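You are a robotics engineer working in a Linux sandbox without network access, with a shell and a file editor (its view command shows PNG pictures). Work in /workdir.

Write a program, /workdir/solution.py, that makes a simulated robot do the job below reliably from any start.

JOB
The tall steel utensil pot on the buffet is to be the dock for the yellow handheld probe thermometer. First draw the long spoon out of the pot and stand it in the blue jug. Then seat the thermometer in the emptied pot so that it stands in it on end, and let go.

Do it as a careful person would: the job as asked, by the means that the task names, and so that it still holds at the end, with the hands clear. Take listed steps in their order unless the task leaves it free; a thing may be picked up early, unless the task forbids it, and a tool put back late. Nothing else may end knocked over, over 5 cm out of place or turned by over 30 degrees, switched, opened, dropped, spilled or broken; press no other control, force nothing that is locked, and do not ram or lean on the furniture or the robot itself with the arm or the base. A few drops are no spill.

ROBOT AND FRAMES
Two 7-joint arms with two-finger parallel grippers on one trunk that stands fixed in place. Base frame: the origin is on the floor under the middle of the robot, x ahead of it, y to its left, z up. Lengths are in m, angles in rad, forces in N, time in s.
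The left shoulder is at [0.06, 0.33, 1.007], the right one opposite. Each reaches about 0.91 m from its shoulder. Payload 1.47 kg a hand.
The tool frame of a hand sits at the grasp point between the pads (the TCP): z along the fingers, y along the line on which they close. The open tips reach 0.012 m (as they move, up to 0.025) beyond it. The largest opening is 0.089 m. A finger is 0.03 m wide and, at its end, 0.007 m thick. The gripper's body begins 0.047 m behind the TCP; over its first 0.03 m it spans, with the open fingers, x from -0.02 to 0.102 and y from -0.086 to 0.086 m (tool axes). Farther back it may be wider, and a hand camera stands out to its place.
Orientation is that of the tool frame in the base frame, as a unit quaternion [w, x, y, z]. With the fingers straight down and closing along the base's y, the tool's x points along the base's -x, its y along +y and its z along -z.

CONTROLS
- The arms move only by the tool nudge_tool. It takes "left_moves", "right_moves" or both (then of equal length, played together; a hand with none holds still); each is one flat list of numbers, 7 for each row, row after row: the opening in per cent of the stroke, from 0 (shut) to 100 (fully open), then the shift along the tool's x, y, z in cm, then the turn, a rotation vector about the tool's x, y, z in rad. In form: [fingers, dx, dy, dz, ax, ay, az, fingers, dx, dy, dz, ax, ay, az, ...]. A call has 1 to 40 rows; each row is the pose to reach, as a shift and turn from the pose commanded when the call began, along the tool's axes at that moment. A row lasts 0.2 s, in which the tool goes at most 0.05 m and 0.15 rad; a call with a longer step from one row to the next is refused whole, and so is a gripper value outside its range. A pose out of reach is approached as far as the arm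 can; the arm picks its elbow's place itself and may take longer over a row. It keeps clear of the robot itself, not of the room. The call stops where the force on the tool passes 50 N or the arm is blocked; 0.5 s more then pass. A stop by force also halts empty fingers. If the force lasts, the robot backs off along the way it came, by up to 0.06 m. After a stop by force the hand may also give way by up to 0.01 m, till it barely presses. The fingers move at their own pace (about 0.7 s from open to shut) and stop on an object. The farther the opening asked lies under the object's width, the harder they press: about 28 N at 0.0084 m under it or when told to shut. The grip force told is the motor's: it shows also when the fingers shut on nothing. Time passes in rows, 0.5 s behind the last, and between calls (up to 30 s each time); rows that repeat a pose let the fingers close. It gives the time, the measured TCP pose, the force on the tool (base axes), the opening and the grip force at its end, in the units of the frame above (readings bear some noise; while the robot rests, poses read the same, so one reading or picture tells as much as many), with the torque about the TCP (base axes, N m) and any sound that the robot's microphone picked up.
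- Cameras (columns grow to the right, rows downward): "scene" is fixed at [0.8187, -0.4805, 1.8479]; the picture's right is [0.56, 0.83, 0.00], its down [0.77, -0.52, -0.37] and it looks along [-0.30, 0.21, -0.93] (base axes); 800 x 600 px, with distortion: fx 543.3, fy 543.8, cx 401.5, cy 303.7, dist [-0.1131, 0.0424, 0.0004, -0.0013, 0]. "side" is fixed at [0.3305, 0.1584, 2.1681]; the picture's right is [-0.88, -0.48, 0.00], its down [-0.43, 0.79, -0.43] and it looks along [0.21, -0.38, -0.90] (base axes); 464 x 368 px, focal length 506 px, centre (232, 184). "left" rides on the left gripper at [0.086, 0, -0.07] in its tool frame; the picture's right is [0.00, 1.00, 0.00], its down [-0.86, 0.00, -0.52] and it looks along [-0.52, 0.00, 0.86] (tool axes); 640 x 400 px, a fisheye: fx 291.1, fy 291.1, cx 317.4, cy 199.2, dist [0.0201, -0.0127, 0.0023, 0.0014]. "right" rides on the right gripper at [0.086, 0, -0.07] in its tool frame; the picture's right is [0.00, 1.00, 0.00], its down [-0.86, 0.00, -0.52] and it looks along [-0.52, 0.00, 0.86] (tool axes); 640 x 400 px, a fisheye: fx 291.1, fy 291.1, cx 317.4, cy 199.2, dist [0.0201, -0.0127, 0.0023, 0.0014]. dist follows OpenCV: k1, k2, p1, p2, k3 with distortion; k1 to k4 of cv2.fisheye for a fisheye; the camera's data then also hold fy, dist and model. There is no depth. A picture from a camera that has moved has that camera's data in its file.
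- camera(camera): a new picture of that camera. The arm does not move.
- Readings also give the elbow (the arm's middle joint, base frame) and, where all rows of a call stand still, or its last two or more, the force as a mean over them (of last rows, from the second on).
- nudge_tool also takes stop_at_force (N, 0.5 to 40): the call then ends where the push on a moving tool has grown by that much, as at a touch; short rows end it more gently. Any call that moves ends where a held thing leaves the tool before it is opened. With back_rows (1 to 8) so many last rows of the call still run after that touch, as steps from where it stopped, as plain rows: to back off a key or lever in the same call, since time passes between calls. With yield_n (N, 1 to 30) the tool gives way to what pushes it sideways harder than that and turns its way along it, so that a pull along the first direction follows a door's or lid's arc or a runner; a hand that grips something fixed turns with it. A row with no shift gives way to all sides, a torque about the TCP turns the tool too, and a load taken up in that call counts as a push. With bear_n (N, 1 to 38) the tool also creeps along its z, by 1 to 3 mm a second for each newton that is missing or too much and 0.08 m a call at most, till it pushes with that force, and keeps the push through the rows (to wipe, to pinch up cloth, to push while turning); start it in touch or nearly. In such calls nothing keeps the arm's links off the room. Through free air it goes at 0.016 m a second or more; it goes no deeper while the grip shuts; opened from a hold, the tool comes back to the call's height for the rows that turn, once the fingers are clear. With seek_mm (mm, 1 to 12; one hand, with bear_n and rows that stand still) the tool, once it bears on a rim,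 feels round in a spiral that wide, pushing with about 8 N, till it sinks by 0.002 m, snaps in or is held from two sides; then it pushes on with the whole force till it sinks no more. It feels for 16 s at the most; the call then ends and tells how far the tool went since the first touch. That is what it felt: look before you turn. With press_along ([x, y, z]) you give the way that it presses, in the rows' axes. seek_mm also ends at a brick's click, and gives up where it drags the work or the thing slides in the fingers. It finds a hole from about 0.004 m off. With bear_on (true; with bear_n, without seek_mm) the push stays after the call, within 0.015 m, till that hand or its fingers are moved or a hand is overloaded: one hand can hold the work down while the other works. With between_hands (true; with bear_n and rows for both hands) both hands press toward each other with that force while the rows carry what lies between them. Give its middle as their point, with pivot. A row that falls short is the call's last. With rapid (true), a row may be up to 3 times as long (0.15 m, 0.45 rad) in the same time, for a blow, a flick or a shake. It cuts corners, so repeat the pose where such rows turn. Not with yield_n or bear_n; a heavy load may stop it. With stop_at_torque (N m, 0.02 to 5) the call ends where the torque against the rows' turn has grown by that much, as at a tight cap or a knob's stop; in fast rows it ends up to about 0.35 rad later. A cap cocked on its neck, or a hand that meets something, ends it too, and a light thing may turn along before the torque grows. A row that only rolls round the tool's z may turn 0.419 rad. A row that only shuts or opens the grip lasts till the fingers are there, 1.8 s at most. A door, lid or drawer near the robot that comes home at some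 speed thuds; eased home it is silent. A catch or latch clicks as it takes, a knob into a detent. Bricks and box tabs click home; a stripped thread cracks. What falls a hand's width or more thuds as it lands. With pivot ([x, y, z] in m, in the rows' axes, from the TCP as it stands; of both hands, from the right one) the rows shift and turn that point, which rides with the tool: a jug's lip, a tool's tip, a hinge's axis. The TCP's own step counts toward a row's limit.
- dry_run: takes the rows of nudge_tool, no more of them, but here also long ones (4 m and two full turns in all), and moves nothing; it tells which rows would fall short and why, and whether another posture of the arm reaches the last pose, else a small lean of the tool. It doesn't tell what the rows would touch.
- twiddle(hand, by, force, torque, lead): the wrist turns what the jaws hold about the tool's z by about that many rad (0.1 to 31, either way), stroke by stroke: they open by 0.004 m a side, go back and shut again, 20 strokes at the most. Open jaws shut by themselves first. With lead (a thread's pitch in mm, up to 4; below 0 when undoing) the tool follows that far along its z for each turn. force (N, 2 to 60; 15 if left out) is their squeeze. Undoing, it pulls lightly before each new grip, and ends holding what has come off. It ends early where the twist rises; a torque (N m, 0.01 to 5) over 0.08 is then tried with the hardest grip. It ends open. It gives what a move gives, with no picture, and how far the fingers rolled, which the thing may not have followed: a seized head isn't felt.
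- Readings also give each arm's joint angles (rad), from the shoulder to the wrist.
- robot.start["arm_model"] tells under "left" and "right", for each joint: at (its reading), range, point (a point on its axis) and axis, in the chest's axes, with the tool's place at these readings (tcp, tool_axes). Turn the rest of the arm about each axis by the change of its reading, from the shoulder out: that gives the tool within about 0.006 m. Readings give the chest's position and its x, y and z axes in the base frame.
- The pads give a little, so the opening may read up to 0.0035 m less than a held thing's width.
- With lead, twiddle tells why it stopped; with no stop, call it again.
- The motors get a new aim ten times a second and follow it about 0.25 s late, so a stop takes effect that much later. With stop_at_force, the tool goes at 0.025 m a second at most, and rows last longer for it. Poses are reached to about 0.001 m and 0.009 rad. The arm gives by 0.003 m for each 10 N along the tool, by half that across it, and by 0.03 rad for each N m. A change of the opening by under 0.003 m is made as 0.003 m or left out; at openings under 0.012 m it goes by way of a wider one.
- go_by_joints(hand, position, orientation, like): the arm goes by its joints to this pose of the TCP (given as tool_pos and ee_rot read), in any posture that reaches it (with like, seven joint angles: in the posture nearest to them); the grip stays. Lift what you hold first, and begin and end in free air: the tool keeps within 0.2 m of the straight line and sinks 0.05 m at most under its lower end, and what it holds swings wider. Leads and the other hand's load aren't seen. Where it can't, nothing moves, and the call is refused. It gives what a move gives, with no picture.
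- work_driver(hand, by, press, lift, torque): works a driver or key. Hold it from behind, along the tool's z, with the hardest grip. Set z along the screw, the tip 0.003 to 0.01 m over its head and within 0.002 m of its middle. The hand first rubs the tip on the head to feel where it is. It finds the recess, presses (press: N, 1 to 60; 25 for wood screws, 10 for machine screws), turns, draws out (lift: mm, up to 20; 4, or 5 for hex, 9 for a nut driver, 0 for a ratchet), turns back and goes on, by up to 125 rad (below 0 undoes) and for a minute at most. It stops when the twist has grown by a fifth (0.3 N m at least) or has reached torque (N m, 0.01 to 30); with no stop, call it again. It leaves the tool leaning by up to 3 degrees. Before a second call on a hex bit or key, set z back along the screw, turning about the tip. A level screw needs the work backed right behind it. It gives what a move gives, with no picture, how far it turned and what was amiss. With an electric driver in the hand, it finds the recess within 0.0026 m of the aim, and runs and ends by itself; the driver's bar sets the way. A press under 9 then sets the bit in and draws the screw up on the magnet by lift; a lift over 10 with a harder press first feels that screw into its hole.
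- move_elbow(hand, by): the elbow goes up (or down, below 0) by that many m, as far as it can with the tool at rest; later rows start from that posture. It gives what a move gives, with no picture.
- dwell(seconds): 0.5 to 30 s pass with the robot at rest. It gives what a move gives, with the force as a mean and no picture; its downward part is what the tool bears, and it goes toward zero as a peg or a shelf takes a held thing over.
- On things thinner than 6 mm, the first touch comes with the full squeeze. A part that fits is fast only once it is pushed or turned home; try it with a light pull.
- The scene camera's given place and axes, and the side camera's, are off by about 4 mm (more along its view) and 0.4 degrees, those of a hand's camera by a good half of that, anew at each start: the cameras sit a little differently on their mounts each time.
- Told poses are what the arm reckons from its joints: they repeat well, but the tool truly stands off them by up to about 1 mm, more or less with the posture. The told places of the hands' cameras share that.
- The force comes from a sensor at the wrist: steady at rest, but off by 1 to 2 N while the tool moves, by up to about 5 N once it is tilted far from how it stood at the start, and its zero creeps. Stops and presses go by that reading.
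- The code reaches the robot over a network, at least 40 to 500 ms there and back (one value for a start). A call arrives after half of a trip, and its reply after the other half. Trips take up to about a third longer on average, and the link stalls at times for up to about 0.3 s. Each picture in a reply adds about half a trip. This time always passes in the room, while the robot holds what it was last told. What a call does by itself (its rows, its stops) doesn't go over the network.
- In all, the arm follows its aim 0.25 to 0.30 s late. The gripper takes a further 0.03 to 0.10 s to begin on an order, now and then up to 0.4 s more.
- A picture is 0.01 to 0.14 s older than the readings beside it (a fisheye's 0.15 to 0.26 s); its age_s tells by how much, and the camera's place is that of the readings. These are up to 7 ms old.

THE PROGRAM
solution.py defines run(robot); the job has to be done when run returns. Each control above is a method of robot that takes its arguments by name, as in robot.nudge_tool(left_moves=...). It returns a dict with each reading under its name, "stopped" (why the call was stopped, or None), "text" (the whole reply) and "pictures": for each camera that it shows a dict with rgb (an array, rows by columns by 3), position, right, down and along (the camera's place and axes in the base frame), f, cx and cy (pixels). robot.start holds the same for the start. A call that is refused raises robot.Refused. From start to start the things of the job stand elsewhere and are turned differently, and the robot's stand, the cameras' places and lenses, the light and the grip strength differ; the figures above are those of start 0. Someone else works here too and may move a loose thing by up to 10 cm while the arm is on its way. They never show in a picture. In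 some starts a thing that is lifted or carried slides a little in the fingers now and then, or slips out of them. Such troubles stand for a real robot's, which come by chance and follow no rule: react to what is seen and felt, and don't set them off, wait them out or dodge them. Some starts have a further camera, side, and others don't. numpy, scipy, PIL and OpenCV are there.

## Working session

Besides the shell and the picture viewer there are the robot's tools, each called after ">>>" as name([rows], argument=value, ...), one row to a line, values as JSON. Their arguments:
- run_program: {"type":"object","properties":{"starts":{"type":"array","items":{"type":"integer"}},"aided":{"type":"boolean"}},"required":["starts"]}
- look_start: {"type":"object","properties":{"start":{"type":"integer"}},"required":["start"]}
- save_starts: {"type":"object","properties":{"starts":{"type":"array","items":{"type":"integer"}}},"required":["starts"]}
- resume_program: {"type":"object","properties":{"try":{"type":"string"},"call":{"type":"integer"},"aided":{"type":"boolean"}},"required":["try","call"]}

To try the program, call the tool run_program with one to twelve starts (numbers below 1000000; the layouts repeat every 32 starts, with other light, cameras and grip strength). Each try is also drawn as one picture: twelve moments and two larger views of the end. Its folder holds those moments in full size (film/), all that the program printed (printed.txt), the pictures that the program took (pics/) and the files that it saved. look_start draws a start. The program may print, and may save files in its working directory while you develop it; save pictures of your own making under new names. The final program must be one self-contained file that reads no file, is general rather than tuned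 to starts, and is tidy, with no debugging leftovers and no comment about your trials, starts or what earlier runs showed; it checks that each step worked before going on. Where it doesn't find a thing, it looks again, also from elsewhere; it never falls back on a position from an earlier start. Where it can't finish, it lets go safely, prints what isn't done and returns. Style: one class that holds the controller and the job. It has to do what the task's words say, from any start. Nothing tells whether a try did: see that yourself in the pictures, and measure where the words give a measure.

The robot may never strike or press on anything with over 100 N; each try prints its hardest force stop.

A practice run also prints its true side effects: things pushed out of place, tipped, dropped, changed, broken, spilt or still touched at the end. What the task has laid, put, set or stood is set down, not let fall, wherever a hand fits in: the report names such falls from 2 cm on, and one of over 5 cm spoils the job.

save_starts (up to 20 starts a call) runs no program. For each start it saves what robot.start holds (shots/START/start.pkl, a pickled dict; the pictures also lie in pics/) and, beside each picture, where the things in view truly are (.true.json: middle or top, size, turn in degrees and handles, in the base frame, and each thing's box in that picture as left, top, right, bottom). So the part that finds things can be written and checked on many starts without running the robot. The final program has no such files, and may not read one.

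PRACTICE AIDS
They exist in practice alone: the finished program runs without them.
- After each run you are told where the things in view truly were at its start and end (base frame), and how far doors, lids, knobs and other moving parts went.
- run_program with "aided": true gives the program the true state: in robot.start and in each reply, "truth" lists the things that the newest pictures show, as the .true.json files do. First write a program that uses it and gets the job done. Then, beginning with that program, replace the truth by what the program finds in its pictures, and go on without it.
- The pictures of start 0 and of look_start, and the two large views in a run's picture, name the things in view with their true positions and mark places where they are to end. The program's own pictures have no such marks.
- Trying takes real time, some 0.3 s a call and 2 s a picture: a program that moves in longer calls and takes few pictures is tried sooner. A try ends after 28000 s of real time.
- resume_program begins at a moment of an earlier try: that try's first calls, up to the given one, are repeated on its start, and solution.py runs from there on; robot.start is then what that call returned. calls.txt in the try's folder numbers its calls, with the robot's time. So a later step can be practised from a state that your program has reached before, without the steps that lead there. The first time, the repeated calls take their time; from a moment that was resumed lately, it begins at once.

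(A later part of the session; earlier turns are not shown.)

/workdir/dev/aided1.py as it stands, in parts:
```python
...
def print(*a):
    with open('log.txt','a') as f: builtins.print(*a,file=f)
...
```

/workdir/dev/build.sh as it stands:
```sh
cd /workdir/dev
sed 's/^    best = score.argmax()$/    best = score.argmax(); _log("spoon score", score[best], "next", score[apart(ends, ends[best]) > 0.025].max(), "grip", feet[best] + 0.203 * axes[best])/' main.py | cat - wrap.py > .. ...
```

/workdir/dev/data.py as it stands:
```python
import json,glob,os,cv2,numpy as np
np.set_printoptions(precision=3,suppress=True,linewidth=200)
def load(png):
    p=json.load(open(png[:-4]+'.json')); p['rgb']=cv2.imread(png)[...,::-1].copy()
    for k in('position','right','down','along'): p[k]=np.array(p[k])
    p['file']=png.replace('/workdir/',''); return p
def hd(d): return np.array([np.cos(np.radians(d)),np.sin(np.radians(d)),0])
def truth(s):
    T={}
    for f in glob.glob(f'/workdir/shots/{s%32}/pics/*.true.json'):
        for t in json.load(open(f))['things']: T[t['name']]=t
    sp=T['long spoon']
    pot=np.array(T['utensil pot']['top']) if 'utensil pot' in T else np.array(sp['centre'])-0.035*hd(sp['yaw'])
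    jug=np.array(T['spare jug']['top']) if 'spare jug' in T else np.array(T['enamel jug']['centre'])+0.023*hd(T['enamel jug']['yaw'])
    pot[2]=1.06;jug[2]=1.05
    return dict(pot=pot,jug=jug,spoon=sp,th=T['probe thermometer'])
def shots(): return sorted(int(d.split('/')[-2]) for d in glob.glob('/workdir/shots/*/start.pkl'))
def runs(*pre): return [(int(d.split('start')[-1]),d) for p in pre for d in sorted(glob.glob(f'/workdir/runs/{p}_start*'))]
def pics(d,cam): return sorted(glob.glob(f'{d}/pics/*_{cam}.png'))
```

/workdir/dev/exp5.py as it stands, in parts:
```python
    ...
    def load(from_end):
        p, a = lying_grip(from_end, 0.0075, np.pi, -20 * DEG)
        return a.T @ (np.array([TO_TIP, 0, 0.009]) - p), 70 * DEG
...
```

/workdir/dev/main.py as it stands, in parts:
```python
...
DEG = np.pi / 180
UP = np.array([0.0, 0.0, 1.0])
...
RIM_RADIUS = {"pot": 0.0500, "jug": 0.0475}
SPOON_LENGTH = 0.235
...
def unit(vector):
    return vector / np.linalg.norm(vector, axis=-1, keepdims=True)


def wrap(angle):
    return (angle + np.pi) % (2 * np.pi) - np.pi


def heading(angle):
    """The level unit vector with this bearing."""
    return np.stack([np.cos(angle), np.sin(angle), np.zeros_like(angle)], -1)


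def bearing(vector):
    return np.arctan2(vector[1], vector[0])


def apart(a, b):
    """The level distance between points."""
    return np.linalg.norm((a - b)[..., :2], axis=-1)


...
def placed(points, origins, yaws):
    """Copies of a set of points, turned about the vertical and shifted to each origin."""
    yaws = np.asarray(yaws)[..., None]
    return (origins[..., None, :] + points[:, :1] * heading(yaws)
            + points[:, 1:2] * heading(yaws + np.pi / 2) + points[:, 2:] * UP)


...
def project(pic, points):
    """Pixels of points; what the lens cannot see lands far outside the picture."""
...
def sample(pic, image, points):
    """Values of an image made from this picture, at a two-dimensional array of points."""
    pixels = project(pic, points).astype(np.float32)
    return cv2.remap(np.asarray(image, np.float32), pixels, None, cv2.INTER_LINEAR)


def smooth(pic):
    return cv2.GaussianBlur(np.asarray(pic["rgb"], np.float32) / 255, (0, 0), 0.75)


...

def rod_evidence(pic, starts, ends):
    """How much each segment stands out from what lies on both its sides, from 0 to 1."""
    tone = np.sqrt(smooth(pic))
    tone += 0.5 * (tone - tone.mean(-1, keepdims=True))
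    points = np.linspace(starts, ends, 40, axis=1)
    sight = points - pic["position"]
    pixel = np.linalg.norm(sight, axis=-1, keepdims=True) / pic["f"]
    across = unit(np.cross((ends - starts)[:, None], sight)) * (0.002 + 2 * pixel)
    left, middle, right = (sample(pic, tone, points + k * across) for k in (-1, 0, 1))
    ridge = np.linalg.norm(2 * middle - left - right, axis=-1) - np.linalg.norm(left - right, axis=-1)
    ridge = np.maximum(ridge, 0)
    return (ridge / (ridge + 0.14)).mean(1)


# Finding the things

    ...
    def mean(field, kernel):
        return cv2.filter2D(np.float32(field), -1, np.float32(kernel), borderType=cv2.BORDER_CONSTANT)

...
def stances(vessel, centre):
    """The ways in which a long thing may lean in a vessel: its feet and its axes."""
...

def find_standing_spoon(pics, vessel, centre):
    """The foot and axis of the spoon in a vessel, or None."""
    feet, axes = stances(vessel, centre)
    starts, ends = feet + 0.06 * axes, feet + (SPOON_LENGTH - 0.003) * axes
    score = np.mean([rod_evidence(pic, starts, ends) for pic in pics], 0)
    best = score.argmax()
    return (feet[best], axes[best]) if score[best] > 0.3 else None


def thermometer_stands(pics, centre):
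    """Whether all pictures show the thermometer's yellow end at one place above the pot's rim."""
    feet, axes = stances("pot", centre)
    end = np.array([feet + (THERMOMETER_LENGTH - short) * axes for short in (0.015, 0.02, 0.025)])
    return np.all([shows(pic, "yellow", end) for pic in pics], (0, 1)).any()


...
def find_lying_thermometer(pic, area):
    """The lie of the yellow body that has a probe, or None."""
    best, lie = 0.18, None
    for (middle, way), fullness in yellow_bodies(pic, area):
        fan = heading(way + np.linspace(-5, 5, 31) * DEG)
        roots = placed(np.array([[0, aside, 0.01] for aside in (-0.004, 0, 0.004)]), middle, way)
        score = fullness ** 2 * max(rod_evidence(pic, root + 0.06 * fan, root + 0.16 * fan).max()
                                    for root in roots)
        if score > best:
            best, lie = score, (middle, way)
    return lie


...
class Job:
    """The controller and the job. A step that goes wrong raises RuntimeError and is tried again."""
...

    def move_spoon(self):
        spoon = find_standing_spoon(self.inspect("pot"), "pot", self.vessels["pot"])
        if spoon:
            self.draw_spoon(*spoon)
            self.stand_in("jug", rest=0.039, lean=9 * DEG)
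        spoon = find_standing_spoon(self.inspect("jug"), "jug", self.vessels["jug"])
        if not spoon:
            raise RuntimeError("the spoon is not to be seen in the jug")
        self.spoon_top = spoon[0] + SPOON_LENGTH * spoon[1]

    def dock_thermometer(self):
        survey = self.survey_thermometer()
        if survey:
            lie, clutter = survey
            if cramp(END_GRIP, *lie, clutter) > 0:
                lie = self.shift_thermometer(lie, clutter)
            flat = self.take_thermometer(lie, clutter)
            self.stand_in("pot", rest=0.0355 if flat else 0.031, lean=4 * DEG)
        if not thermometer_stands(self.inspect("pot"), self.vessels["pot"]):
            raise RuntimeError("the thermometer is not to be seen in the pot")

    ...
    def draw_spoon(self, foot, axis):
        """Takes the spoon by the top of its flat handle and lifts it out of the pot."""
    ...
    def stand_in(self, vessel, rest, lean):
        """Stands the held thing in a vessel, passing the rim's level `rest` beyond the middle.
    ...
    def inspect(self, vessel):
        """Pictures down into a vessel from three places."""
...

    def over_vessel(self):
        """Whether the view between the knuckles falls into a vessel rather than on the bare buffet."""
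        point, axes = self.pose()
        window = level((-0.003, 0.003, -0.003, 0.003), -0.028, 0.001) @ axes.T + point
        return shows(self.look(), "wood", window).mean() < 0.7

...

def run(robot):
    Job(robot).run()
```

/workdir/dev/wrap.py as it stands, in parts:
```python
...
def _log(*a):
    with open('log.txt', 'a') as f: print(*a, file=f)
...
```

View /workdir/a.png

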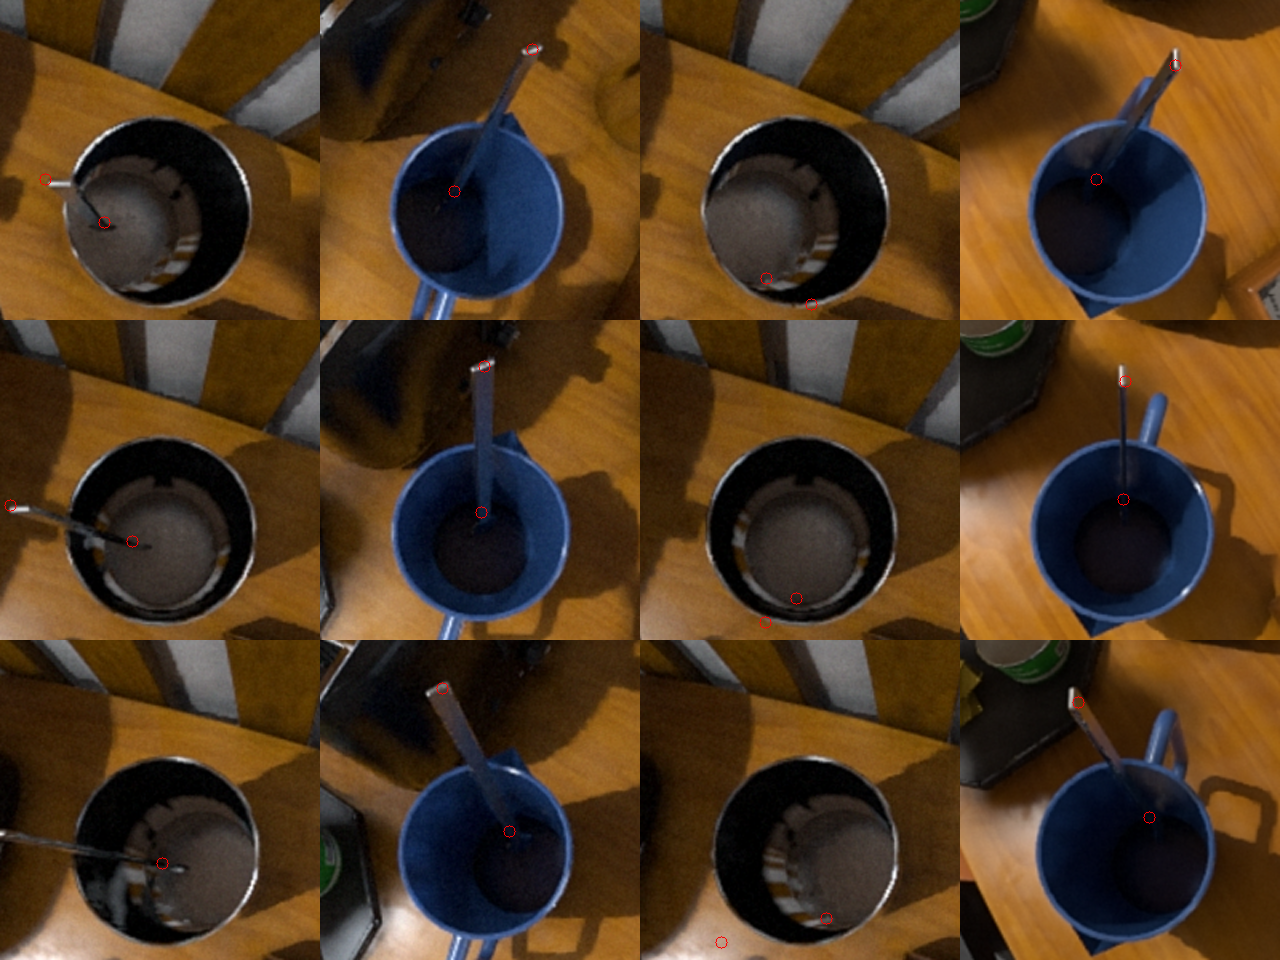

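```bash
cd /workdir/dev && nproc && cat > t_f.py <<'E'
import pickle,os; from data import *; from main import *
from multiprocessing import Pool
S=pickle.load(open('sets.pkl','rb'))
def feats(s):
    cv2.setNumThreads(1)
    P=[load(f) for f in s['f']]
    feet,axes=stances(s['v'],s['c']); starts,ends=feet+0.06*axes,feet+0.232*axes
    out=dict(e=[],e2=[],r=[],len=[],cap=[])
    for pic in P:
        tone = np.sqrt(smooth(pic)); blue=tone[...,2].copy()
        tone += 0.5 * (tone - tone.mean(-1, keepdims=True))
        points = np.linspace(starts, ends, 40, axis=1)
        sight = points - pic["position"]
        pixel = np.linalg.norm(sight, axis=-1, keepdims=True) / pic["f"]
        for key,w in (('e',0.002),('e2',0.005)):
            across = unit(np.cross((ends - starts)[:, None], sight)) * (w + 2 * pixel)
            left, middle, right = (sample(pic, tone, points + k * across) for k in (-1, 0, 1))
            ridge = np.maximum(np.linalg.norm(2 * middle - left - right, axis=-1) - np.linalg.norm(left - right, axis=-1),0)
            out[key].append(ridge)
        hit=pic['position']+sight*((s['c'][2]-pic['position'][2])/sight[...,2:])
        out['r'].append(apart(hit,s['c'])-RIM_RADIUS[s['v']])
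        out['len'].append(np.linalg.norm(project(pic,starts)-project(pic,ends),axis=-1))
        hat=cv2.dilate(cv2.morphologyEx(blue,cv2.MORPH_TOPHAT,np.ones((13,13))),np.ones((7,7)))
        out['cap'].append(sample(pic,hat,(feet+0.235*axes)[None])[0])
    out={k:np.array(v,np.float16) for k,v in out.items()}
    out['mid']=feet+0.1175*axes; out['ends']=ends; out['feet']=feet
    return out
if __name__=='__main__':
    with Pool(4) as p: pickle.dump(p.map(feats,S),open('/tmp/feats.pkl','wb'))
E
time python3 t_f.py
cat > t_g.py <<'E'
import pickle; from data import *; from main import *
S=pickle.load(open('sets.pkl','rb')); F=pickle.load(open('/tmp/feats.pkl','rb'))
F=[{k:np.float32(v) for k,v in f.items()} for f in F]
sat=lambda e,k=0.14: e/(e+k)
ref=[sat(f['e']).mean((0,2)).argmax() for f in F]
def ev(name,fn):
    pos={'pot':[],'jug':[]}; neg={'pot':[],'jug':[]}; nxt={'pot':[],'jug':[]}; err=[]
    for s,f,r in zip(S,F,ref):
        sc=fn(f); b=sc.argmax()
        if s['has']:
            pos[s['v']].append(sc[b]); nxt[s['v']].append(sc[(apart(f['ends'],f['ends'][r])>0.04)&(apart(f['mid'],f['mid'][r])>0.025)].max())
            if s['v']=='pot': err.append(apart(f['mid'][b],np.array(s['sp'][1])))
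        else: neg[s['v']].append(sc[b])
    print(name,*['| %s pos %s neg %s next %s'%(v,np.sort(pos[v])[[0,2]].round(2),np.sort(neg[v])[-1:].round(2),np.sort(nxt[v])[[-3,-1]].round(2)) for v in pos],'err',np.round(1000*np.percentile(err,[50,100]),1))
off=lambda f: abs(f['r']+0.001)>0.005
if __name__=='__main__':
    ev('base',lambda f: sat(f['e']).mean((0,2)))
    ev('rim ',lambda f: (sat(f['e'])*off(f)).mean((0,2)))
    ev('wide',lambda f: (sat(f['e2'])*off(f)).mean((0,2)))
    ev('both',lambda f: ((sat(f['e'])+sat(f['e2']))/2*off(f)).mean((0,2)))
    ev('len ',lambda f: ((sat(f['e'])*off(f)).mean(2)*f['len']).sum(0)/(f['len'].sum(0)+60))
    ev('up  ',lambda f: (sat(f['e'])*off(f))[...,24:].mean((0,2)))
    ev('upw ',lambda f: (sat(f['e2'])*off(f))[...,24:].mean((0,2)))
    ev('out ',lambda f: (sat(f['e2'])*(f['r']>0.008)).sum((0,2))/((f['r']>0.008).sum((0,2))+5))
    ev('cap ',lambda f: f['cap'].min(0))
E
python3 t_g.py
```

```text
2
base | pot pos [0.4  0.41] neg [0.39] next [0.34 0.34] | jug pos [0.28 0.31] neg [] next [0.2 0.2] err [3.1 6.5]
rim  | pot pos [0.33 0.36] neg [0.3] next [0.25 0.28] | jug pos [0.27 0.3 ] neg [] next [0.19 0.19] err [3.5 6.5]
wide | pot pos [0.41 0.43] neg [0.43] next [0.4 0.4] | jug pos [0.34 0.37] neg [] next [0.26 0.28] err [2.6 6.5]
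both | pot pos [0.4 0.4] neg [0.35] next [0.31 0.33] | jug pos [0.32 0.33] neg [] next [0.21 0.22] err [3.2 6.7]
len  | pot pos [0.27 0.27] neg [0.22] next [0.19 0.2 ] | jug pos [0.22 0.23] neg [] next [0.14 0.15] err [3.5 6.5]
up   | pot pos [0.23 0.24] neg [0.25] next [0.27 0.28] | jug pos [0.27 0.48] neg [] next [0.27 0.32] err [ 5.  58.1]
upw  | pot pos [0.26 0.32] neg [0.25] next [0.31 0.32] | jug pos [0.4  0.55] neg [] next [0.48 0.48] err [ 6.2 23.4]
out  | pot pos [0.3 0.4] neg [0.38] next [0.4  0.44] | jug pos [0.46 0.56] neg [] next [0.53 0.56] err [ 6.4 62.7]
cap  | pot pos [0.11 0.15] neg [0.1] next [0.24 0.33] | jug pos [0.2  0.24] neg [] next [0.23 0.28] err [15.6 74.3]
real	1m44.997s
user	2m55.254s
sys	0m23.803s
```

```bash
cd /workdir/dev && cat > t_h.py <<'E'
from t_g import *
for f in F:
    o=off(f); E=(sat(f['e'])+sat(f['e2']))/2*o
    f['all']=E.mean(2); f['up']=E[...,24:].mean(2); f['lo']=E[...,:24].mean(2); f['top']=E[...,32:].mean(2)
    f['L']=f['len']; f['c']=f['cap']
    del f['e'],f['e2'],f['r']
W=lambda f,k,c=60: (f[k]*f['L']).sum(0)/(f['L'].sum(0)+c)
ev('len    ',lambda f: W(f,'all'))
ev('len120 ',lambda f: W(f,'all',120))
ev('lo*up  ',lambda f: np.sqrt(W(f,'lo')*W(f,'up')))
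ev('all*top',lambda f: np.sqrt(W(f,'all')*W(f,'top')))
ev('all+cap',lambda f: W(f,'all')+0.5*f['c'].min(0))
ev('all+scp',lambda f: W(f,'all')+0.3*sat(f['c'].min(0)))
ev('all*cap',lambda f: W(f,'all')*sat(f['c'].min(0)))
ev('all*cpm',lambda f: W(f,'all')*sat(f['c']).mean(0))
ev('m*cap  ',lambda f: f['all'].mean(0)*sat(f['c'].min(0)))
ev('3      ',lambda f: np.sqrt(W(f,'lo')*W(f,'up'))*sat(f['c'].min(0)))
E
python3 t_h.py
```

```text
len     | pot pos [0.3  0.32] neg [0.25] next [0.22 0.23] | jug pos [0.24 0.27] neg [] next [0.17 0.18] err [3.5 7.8]
len120  | pot pos [0.25 0.26] neg [0.19] next [0.16 0.17] | jug pos [0.2  0.22] neg [] next [0.14 0.15] err [3.7 9.4]
lo*up   | pot pos [0.24 0.26] neg [0.17] next [0.18 0.19] | jug pos [0.23 0.26] neg [] next [0.17 0.18] err [ 3.5 10. ]
all*top | pot pos [0.28 0.31] neg [0.19] next [0.24 0.24] | jug pos [0.32 0.36] neg [] next [0.23 0.23] err [ 3.1 10. ]
all+cap | pot pos [0.36 0.36] neg [0.27] next [0.26 0.32] | jug pos [0.37 0.39] neg [] next [0.2  0.21] err [3.2 6.5]
all+scp | pot pos [0.4  0.42] neg [0.33] next [0.33 0.36] | jug pos [0.45 0.45] neg [] next [0.27 0.29] err [3.3 6.5]
all*cap | pot pos [0.1  0.11] neg [0.07] next [0.09 0.1 ] | jug pos [0.15 0.17] neg [] next [0.06 0.07] err [2.8 7.6]
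all*cpm | pot pos [0.16 0.17] neg [0.13] next [0.13 0.13] | jug pos [0.18 0.19] neg [] next [0.08 0.09] err [2.8 7.6]
m*cap   | pot pos [0.13 0.15] neg [0.1] next [0.12 0.16] | jug pos [0.19 0.21] neg [] next [0.07 0.09] err [3.2 7.6]
3       | pot pos [0.1  0.11] neg [0.05] next [0.07 0.1 ] | jug pos [0.15 0.16] neg [] next [0.06 0.07] err [2.8 7.6]
```

```bash
cd /workdir/dev && cat > t_h.py <<'E'
from t_g import *
for f in F:
    o=off(f); E=(sat(f['e'])+sat(f['e2']))/2*o
    f['base']=sat(f['e']).mean((0,2))
    f['all']=E.mean(2); f['top']=E[...,32:].mean(2); f['L']=f['len']
    del f['e'],f['e2'],f['r']
W=lambda f,k,c=60: (f[k]*f['L']).sum(0)/(f['L'].sum(0)+c)
pres=lambda f: np.sqrt(W(f,'all')*W(f,'top'))
clip=lambda f,k,c: (f[k]*np.minimum(f['L']/c,1)).mean(0)
def loc(name,fn):
    g=[];ft=[]
    for s,f in zip(S,F):
        if s['v']=='pot' and s['has'] and s['sp'][3]<8:
            b=fn(f).argmax(); ax=hd(s['sp'][2])*np.sin(s['sp'][3]*DEG)+UP*np.cos(s['sp'][3]*DEG); c=np.array(s['sp'][1])
            if abs(wrap(bearing(c-s['c'])-s['sp'][2]*DEG))>0.2: continue
            a=unit(f['ends'][b]-f['feet'][b])
            g.append(apart(f['feet'][b]+0.203*a,c+0.0855*ax)); ft.append(apart(f['feet'][b],c-0.1175*ax))
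    print('   ',name,len(g),'grip',np.round(1000*np.percentile(g,[50,90,100]),1),'foot',np.round(1000*np.percentile(ft,[50,90,100]),1))
for n,fn in [('base',lambda f:f['base']),('both',lambda f:f['all'].mean(0)),('pres',pres),
  ('m*Wtop',lambda f:np.sqrt(f['all'].mean(0)*W(f,'top'))),('m*top',lambda f:np.sqrt(f['all'].mean(0)*f['top'].mean(0))),
  ('m2*Wtop',lambda f:(f['all'].mean(0)**2*W(f,'top'))**(1/3)),
  ('clip40',lambda f:np.sqrt(clip(f,'all',40)*clip(f,'top',40))),('clip60',lambda f:np.sqrt(clip(f,'all',60)*clip(f,'top',60)))]:
    ev(n,fn); loc(n,fn)
E
python3 t_h.py
```

```text
base | pot pos [0.4  0.41] neg [0.39] next [0.34 0.34] | jug pos [0.28 0.31] neg [] next [0.2 0.2] err [3.1 6.5]Traceback (most recent call last):
  File "/workdir/dev/t_h.py", line 23, in <module>
    ev(n,fn); loc(n,fn)
              ~~~^^^^^^
  File "/workdir/dev/t_h.py", line 18, in loc
    print('   ',name,len(g),'grip',np.round(1000*np.percentile(g,[50,90,100]),1),'foot',np.round(1000*np.percentile(ft,[50,90,100]),1))
                                                 ~~~~~~~~~~~~~^^^^^^^^^^^^^^^
    return _quantile_unchecked(
        a, q, axis, out, overwrite_input, method, keepdims, weights)
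    return _ureduce(a,
                    func=_quantile_ureduce_func,
    ...<5 lines>...
                    overwrite_input=overwrite_input,
                    method=method)
    r = func(a, **kwargs)
    result = _quantile(arr,
                       quantiles=q,
    ...<2 lines>...
                       out=out,
                       weights=wgt)
    slices_having_nans = np.isnan(arr[-1, ...])
                                  ~~~^^^^^^^^^
IndexError: index -1 is out of bounds for axis 0 with size 0
```

```bash
cd /workdir/dev && sed -i "s/ and s\['sp'\]\[3\]<8//" t_h.py && python3 t_h.py 2>&1 | tail -16; python3 -c "
import pickle; print([s['sp'][3] for s in pickle.load(open('sets.pkl','rb')) if s['v']=='pot' and s['has']])"
```

```text
base | pot pos [0.4  0.41] neg [0.39] next [0.34 0.34] | jug pos [0.28 0.31] neg [] next [0.2 0.2] err [3.1 6.5]
    base 41 grip [3.6 5.3 7.5] foot [ 3.6 10.4 13.3]
both | pot pos [0.4 0.4] neg [0.35] next [0.31 0.33] | jug pos [0.32 0.33] neg [] next [0.21 0.22] err [3.2 6.7]
    both 41 grip [3.6 5.8 7.5] foot [ 5.1 10.5 17.2]
pres | pot pos [0.28 0.31] neg [0.19] next [0.24 0.24] | jug pos [0.32 0.36] neg [] next [0.23 0.23] err [ 3.1 10. ]
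    pres 41 grip [3.8 6.  9.4] foot [ 4.3 10.3 33.1]
m*Wtop | pot pos [0.32 0.34] neg [0.22] next [0.26 0.26] | jug pos [0.35 0.41] neg [] next [0.25 0.25] err [3.  6.7]
    m*Wtop 41 grip [4.  5.9 7.5] foot [ 4.2 10.2 17.2]
m*top | pot pos [0.34 0.37] neg [0.25] next [0.28 0.28] | jug pos [0.39 0.46] neg [] next [0.29 0.3 ] err [3.1 7.5]
    m*top 41 grip [4.  6.  7.5] foot [ 4.2 16.6 24.2]
m2*Wtop | pot pos [0.35 0.36] neg [0.23] next [0.24 0.25] | jug pos [0.35 0.38] neg [] next [0.23 0.24] err [3.2 6.7]
    m2*Wtop 41 grip [4.  6.  7.5] foot [ 4.2 10.3 25.4]
clip40 | pot pos [0.33 0.37] neg [0.22] next [0.28 0.28] | jug pos [0.39 0.46] neg [] next [0.29 0.3 ] err [2.8 6.5]
    clip40 41 grip [3.8 5.9 7.5] foot [ 4.2 10.  13.3]
clip60 | pot pos [0.32 0.37] neg [0.21] next [0.28 0.28] | jug pos [0.39 0.46] neg [] next [0.28 0.29] err [ 3.3 12.3]
    clip60 41 grip [ 4.2  6.5 12.3] foot [ 6.2 20.3 35.6]
[9, 9, 9, 10, 10, 10, 12, 9, 9, 9, 9, 9, 9, 9, 9, 9, 9, 10, 9, 9, 9, 9, 9, 9, 9, 9, 9, 9, 9, 9, 9, 9, 9, 9, 9, 9, 9, 9, 9, 9, 9, 9, 9, 9]
```

```bash
cd /workdir && python3 - <<'E'
p='dev/main.py'; s=open(p).read()
a=s.index('def rod_evidence'); b=s.index('# Finding the things')
s=s[:a]+'''def rod_evidence(pic, rods, radius):
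    """How much each point of each straight row of points stands out from both its sides, from 0 to 1."""
    tone = np.sqrt(smooth(pic))
    tone += 0.5 * (tone - tone.mean(-1, keepdims=True))
    sight = rods - pic["position"]
    pixel = np.linalg.norm(sight, axis=-1, keepdims=True) / pic["f"]
    across = unit(np.cross(rods[:, -1:] - rods[:, :1], sight[:, :1])) * (radius + 2 * pixel)
    left, middle, right = (sample(pic, tone, rods + k * across) for k in (-1, 0, 1))
    ridge = np.linalg.norm(2 * middle - left - right, axis=-1) - np.linalg.norm(left - right, axis=-1)
    ridge = np.maximum(ridge, 0)
    return ridge / (ridge + 0.14)


'''+s[b:]
a=s.index('def find_standing_spoon'); b=s.index('def thermometer_stands')
s=s[:a]+'''def find_standing_spoon(pics, vessel, centre, least_score):
    """The foot and axis of the spoon in a vessel, or None."""
    feet, axes = stances(vessel, centre)
    rods = np.linspace(feet + 0.06 * axes, feet + (SPOON_LENGTH - 0.003) * axes, 40, axis=1)
    evidence = []
    for pic in pics:
        eye = pic["position"]
        crossing = eye + (rods - eye) * (centre[2] - eye[2]) / (rods[..., 2:] - eye[2])
        off_rim = abs(apart(crossing, centre) - RIM_RADIUS[vessel] + 0.001) > 0.005
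        length = apart(project(pic, rods[:, :1]), project(pic, rods[:, -1:]))
        trust = off_rim * np.minimum(length / 40, 1)  # The rim looks like a rod; so does any speck, end on.
        evidence += [trust * rod_evidence(pic, rods, radius) for radius in (0.002, 0.005)]
    evidence = np.mean(evidence, 0)
    score = np.sqrt(evidence.mean(1) * evidence[:, -8:].mean(1))
    best = score.argmax()
    return (feet[best], axes[best]) if score[best] > least_score else None


'''+s[b:]
s=s.replace('''        fan = heading(way + np.linspace(-5, 5, 31) * DEG)
        roots = placed(np.array([[0, aside, 0.01] for aside in (-0.004, 0, 0.004)]), middle, way)
        score = fullness ** 2 * max(rod_evidence(pic, root + 0.06 * fan, root + 0.16 * fan).max()
                                    for root in roots)
''','''        fan = way + np.linspace(-5, 5, 31) * DEG
        probes = np.vstack([placed(np.linspace([0.06, aside, 0.01], [0.16, aside, 0.01], 40), middle, fan)
                            for aside in (-0.004, 0, 0.004)])
        score = fullness ** 2 * rod_evidence(pic, probes, 0.002).mean(1).max()
''')
a=s.index('    def move_spoon'); b=s.index('    def dock_thermometer')
s=s[:a]+'''    def move_spoon(self):
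        if self.source and self.spoon_in_jug():  # An earlier attempt may have got it there.
            return
        spoon = find_standing_spoon(self.inspect("pot"), "pot", self.vessels["pot"], least_score=0.24)
        if not spoon:
            raise RuntimeError("the spoon was not found")
        self.draw_spoon(*spoon)
        self.stand_in("jug", rest=0.039, lean=9 * DEG)
        if not self.spoon_in_jug():
            raise RuntimeError("the spoon is not to be seen in the jug")

'''+s[b:]
s=s.replace('''    def over_vessel(self):''','''    def spoon_in_jug(self):
        """Whether the spoon is seen standing in the jug. Notes its top, to keep the arm off it."""
        spoon = find_standing_spoon(self.inspect("jug"), "jug", self.vessels["jug"], least_score=0.31)
        if spoon:
            self.spoon_top = spoon[0] + SPOON_LENGTH * spoon[1]
        return bool(spoon)

    def over_vessel(self):''')
open(p,'w').write(s)
p='dev/wrap.py'; s=open(p).read()
s=s.replace('''def run(robot):
''','''NEG = True
_ms = Job.move_spoon
def _move_spoon(self):
    if NEG and not self.vessels:
        _log('EMPTY'); find_standing_spoon(self.inspect("jug"), "jug", self.vessels["jug"], 0.3); self.vessels.clear()
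    _ms(self)
    if NEG:
        keep = dict(self.vessels); _log('EMPTY'); find_standing_spoon(self.inspect("pot"), "pot", self.vessels["pot"], 0.3); self.vessels = keep
Job.move_spoon = _move_spoon
def run(robot):
''')
open(p,'w').write(s)
E
sh dev/build.sh; cd dev; python3 - <<'E'
import pickle,time; from data import *; from main import *
S=pickle.load(open('sets.pkl','rb'))
for s in [s for s in S if s['start']==18][:4]:
    P=[load(f) for f in s['f']]
    for p in P: p['position']=p['position'].tolist()
    t=time.time(); print(s['v'],s['has'],find_standing_spoon(P,s['v'],s['c'],0.24),round(time.time()-t,1))
E
timeout 500 python3 t2.py 2>&1 | tail -12 | cut -c1-220
```

```text
pot True (array([ 0.79 , -0.253,  0.904]), array([-0.068,  0.206,  0.976])) 1.9
jug True (array([ 0.583, -0.154,  0.904]), array([0.182, 0.114, 0.977])) 1.9
pot False None 1.8
pot False None 1.9
hand2 pot 14 true [0.56 0.56 0.57 0.6  0.61 0.61] 0.62 false max 0.35 err med/max 2.7 4.5
hand2 jug 1 true [0.57] 0.57 false max 0.0 err med/max 2.9 2.9
hand3 pot 14 true [0.44 0.44 0.44 0.46 0.46 0.5 ] 0.51 false max 0.32 err med/max 2.5 4.5
hand4 pot 14 true [0.75 0.79 0.79 0.82 0.82 0.82] 0.82 false max 0.25 err med/max 2.5 4.9
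hand5 pot 14 true [0.44 0.49 0.5  0.51 0.51 0.51] 0.52 false max 0.36 err med/max 3.0 4.9
hand6 pot 14 true [0.41 0.48 0.5  0.5  0.51 0.51] 0.53 false max 0.27 err med/max 3.0 5.6
hand6 jug 2 true [0.36 0.53] 0.44 false max 0.0 err med/max 1.4 2.3
hand1 1:- 10:(-5,-2,-1) 11:(-1,0,-1) 12:(-1,-4,0) 13:(8,1,0) 14:- 15:(1,1,0) 2:(-2,2,0) 5:- 6:- 7:(0,-1,0) 8:-
hand13 1:(0,3,0) 10:(3,0,0) 11:(-1,4,-1) 12:(-2,2,0) 13:(-1,3,0) 14:(-2,0,0) 15:(-1,1,0) 2:(1,-4,0) 5:(0,1,0) 6:(0,1,0) 8:(4,-3,0)
hand14 1:(0,3,0) 10:(1,0,0) 11:(0,2,0) 12:(-2,2,0) 13:(-1,3,0) 14:(-2,0,0) 15:(0,1,0) 2:(-1,-2,0) 5:(0,1,0) 6:(-1,2,0) 8:(4,-2,0)
hand15 1:(-53,4,0) 10:(1,0,0) 11:(0,2,0) 12:(-3,3,0) 13:(-1,2,0) 14:- 15:(5,1,0) 2:(-2,-2,0) 5:- 6:- 8:(5,-2,0)
1 [0, 0, 0, 0, 0, 0, 0, 0, 0]; 10 [1, 1, 1, 0, 1, 0, 0, 1, 0]; 11 [1, 1, 1, 0, 1, 0, 1, 1, 0]; 12 [1, 1, 1, 0, 1, 0, 0, 1, 0]; 13 [1, 1, 1, 0, 1, 0, 1, 1, 0]; 14 [1, 0, 1, 0, 1, 0, 1, 1, 0]; 15 [1, 1, 1, 0, 1, 0, 1, 1, 0
```

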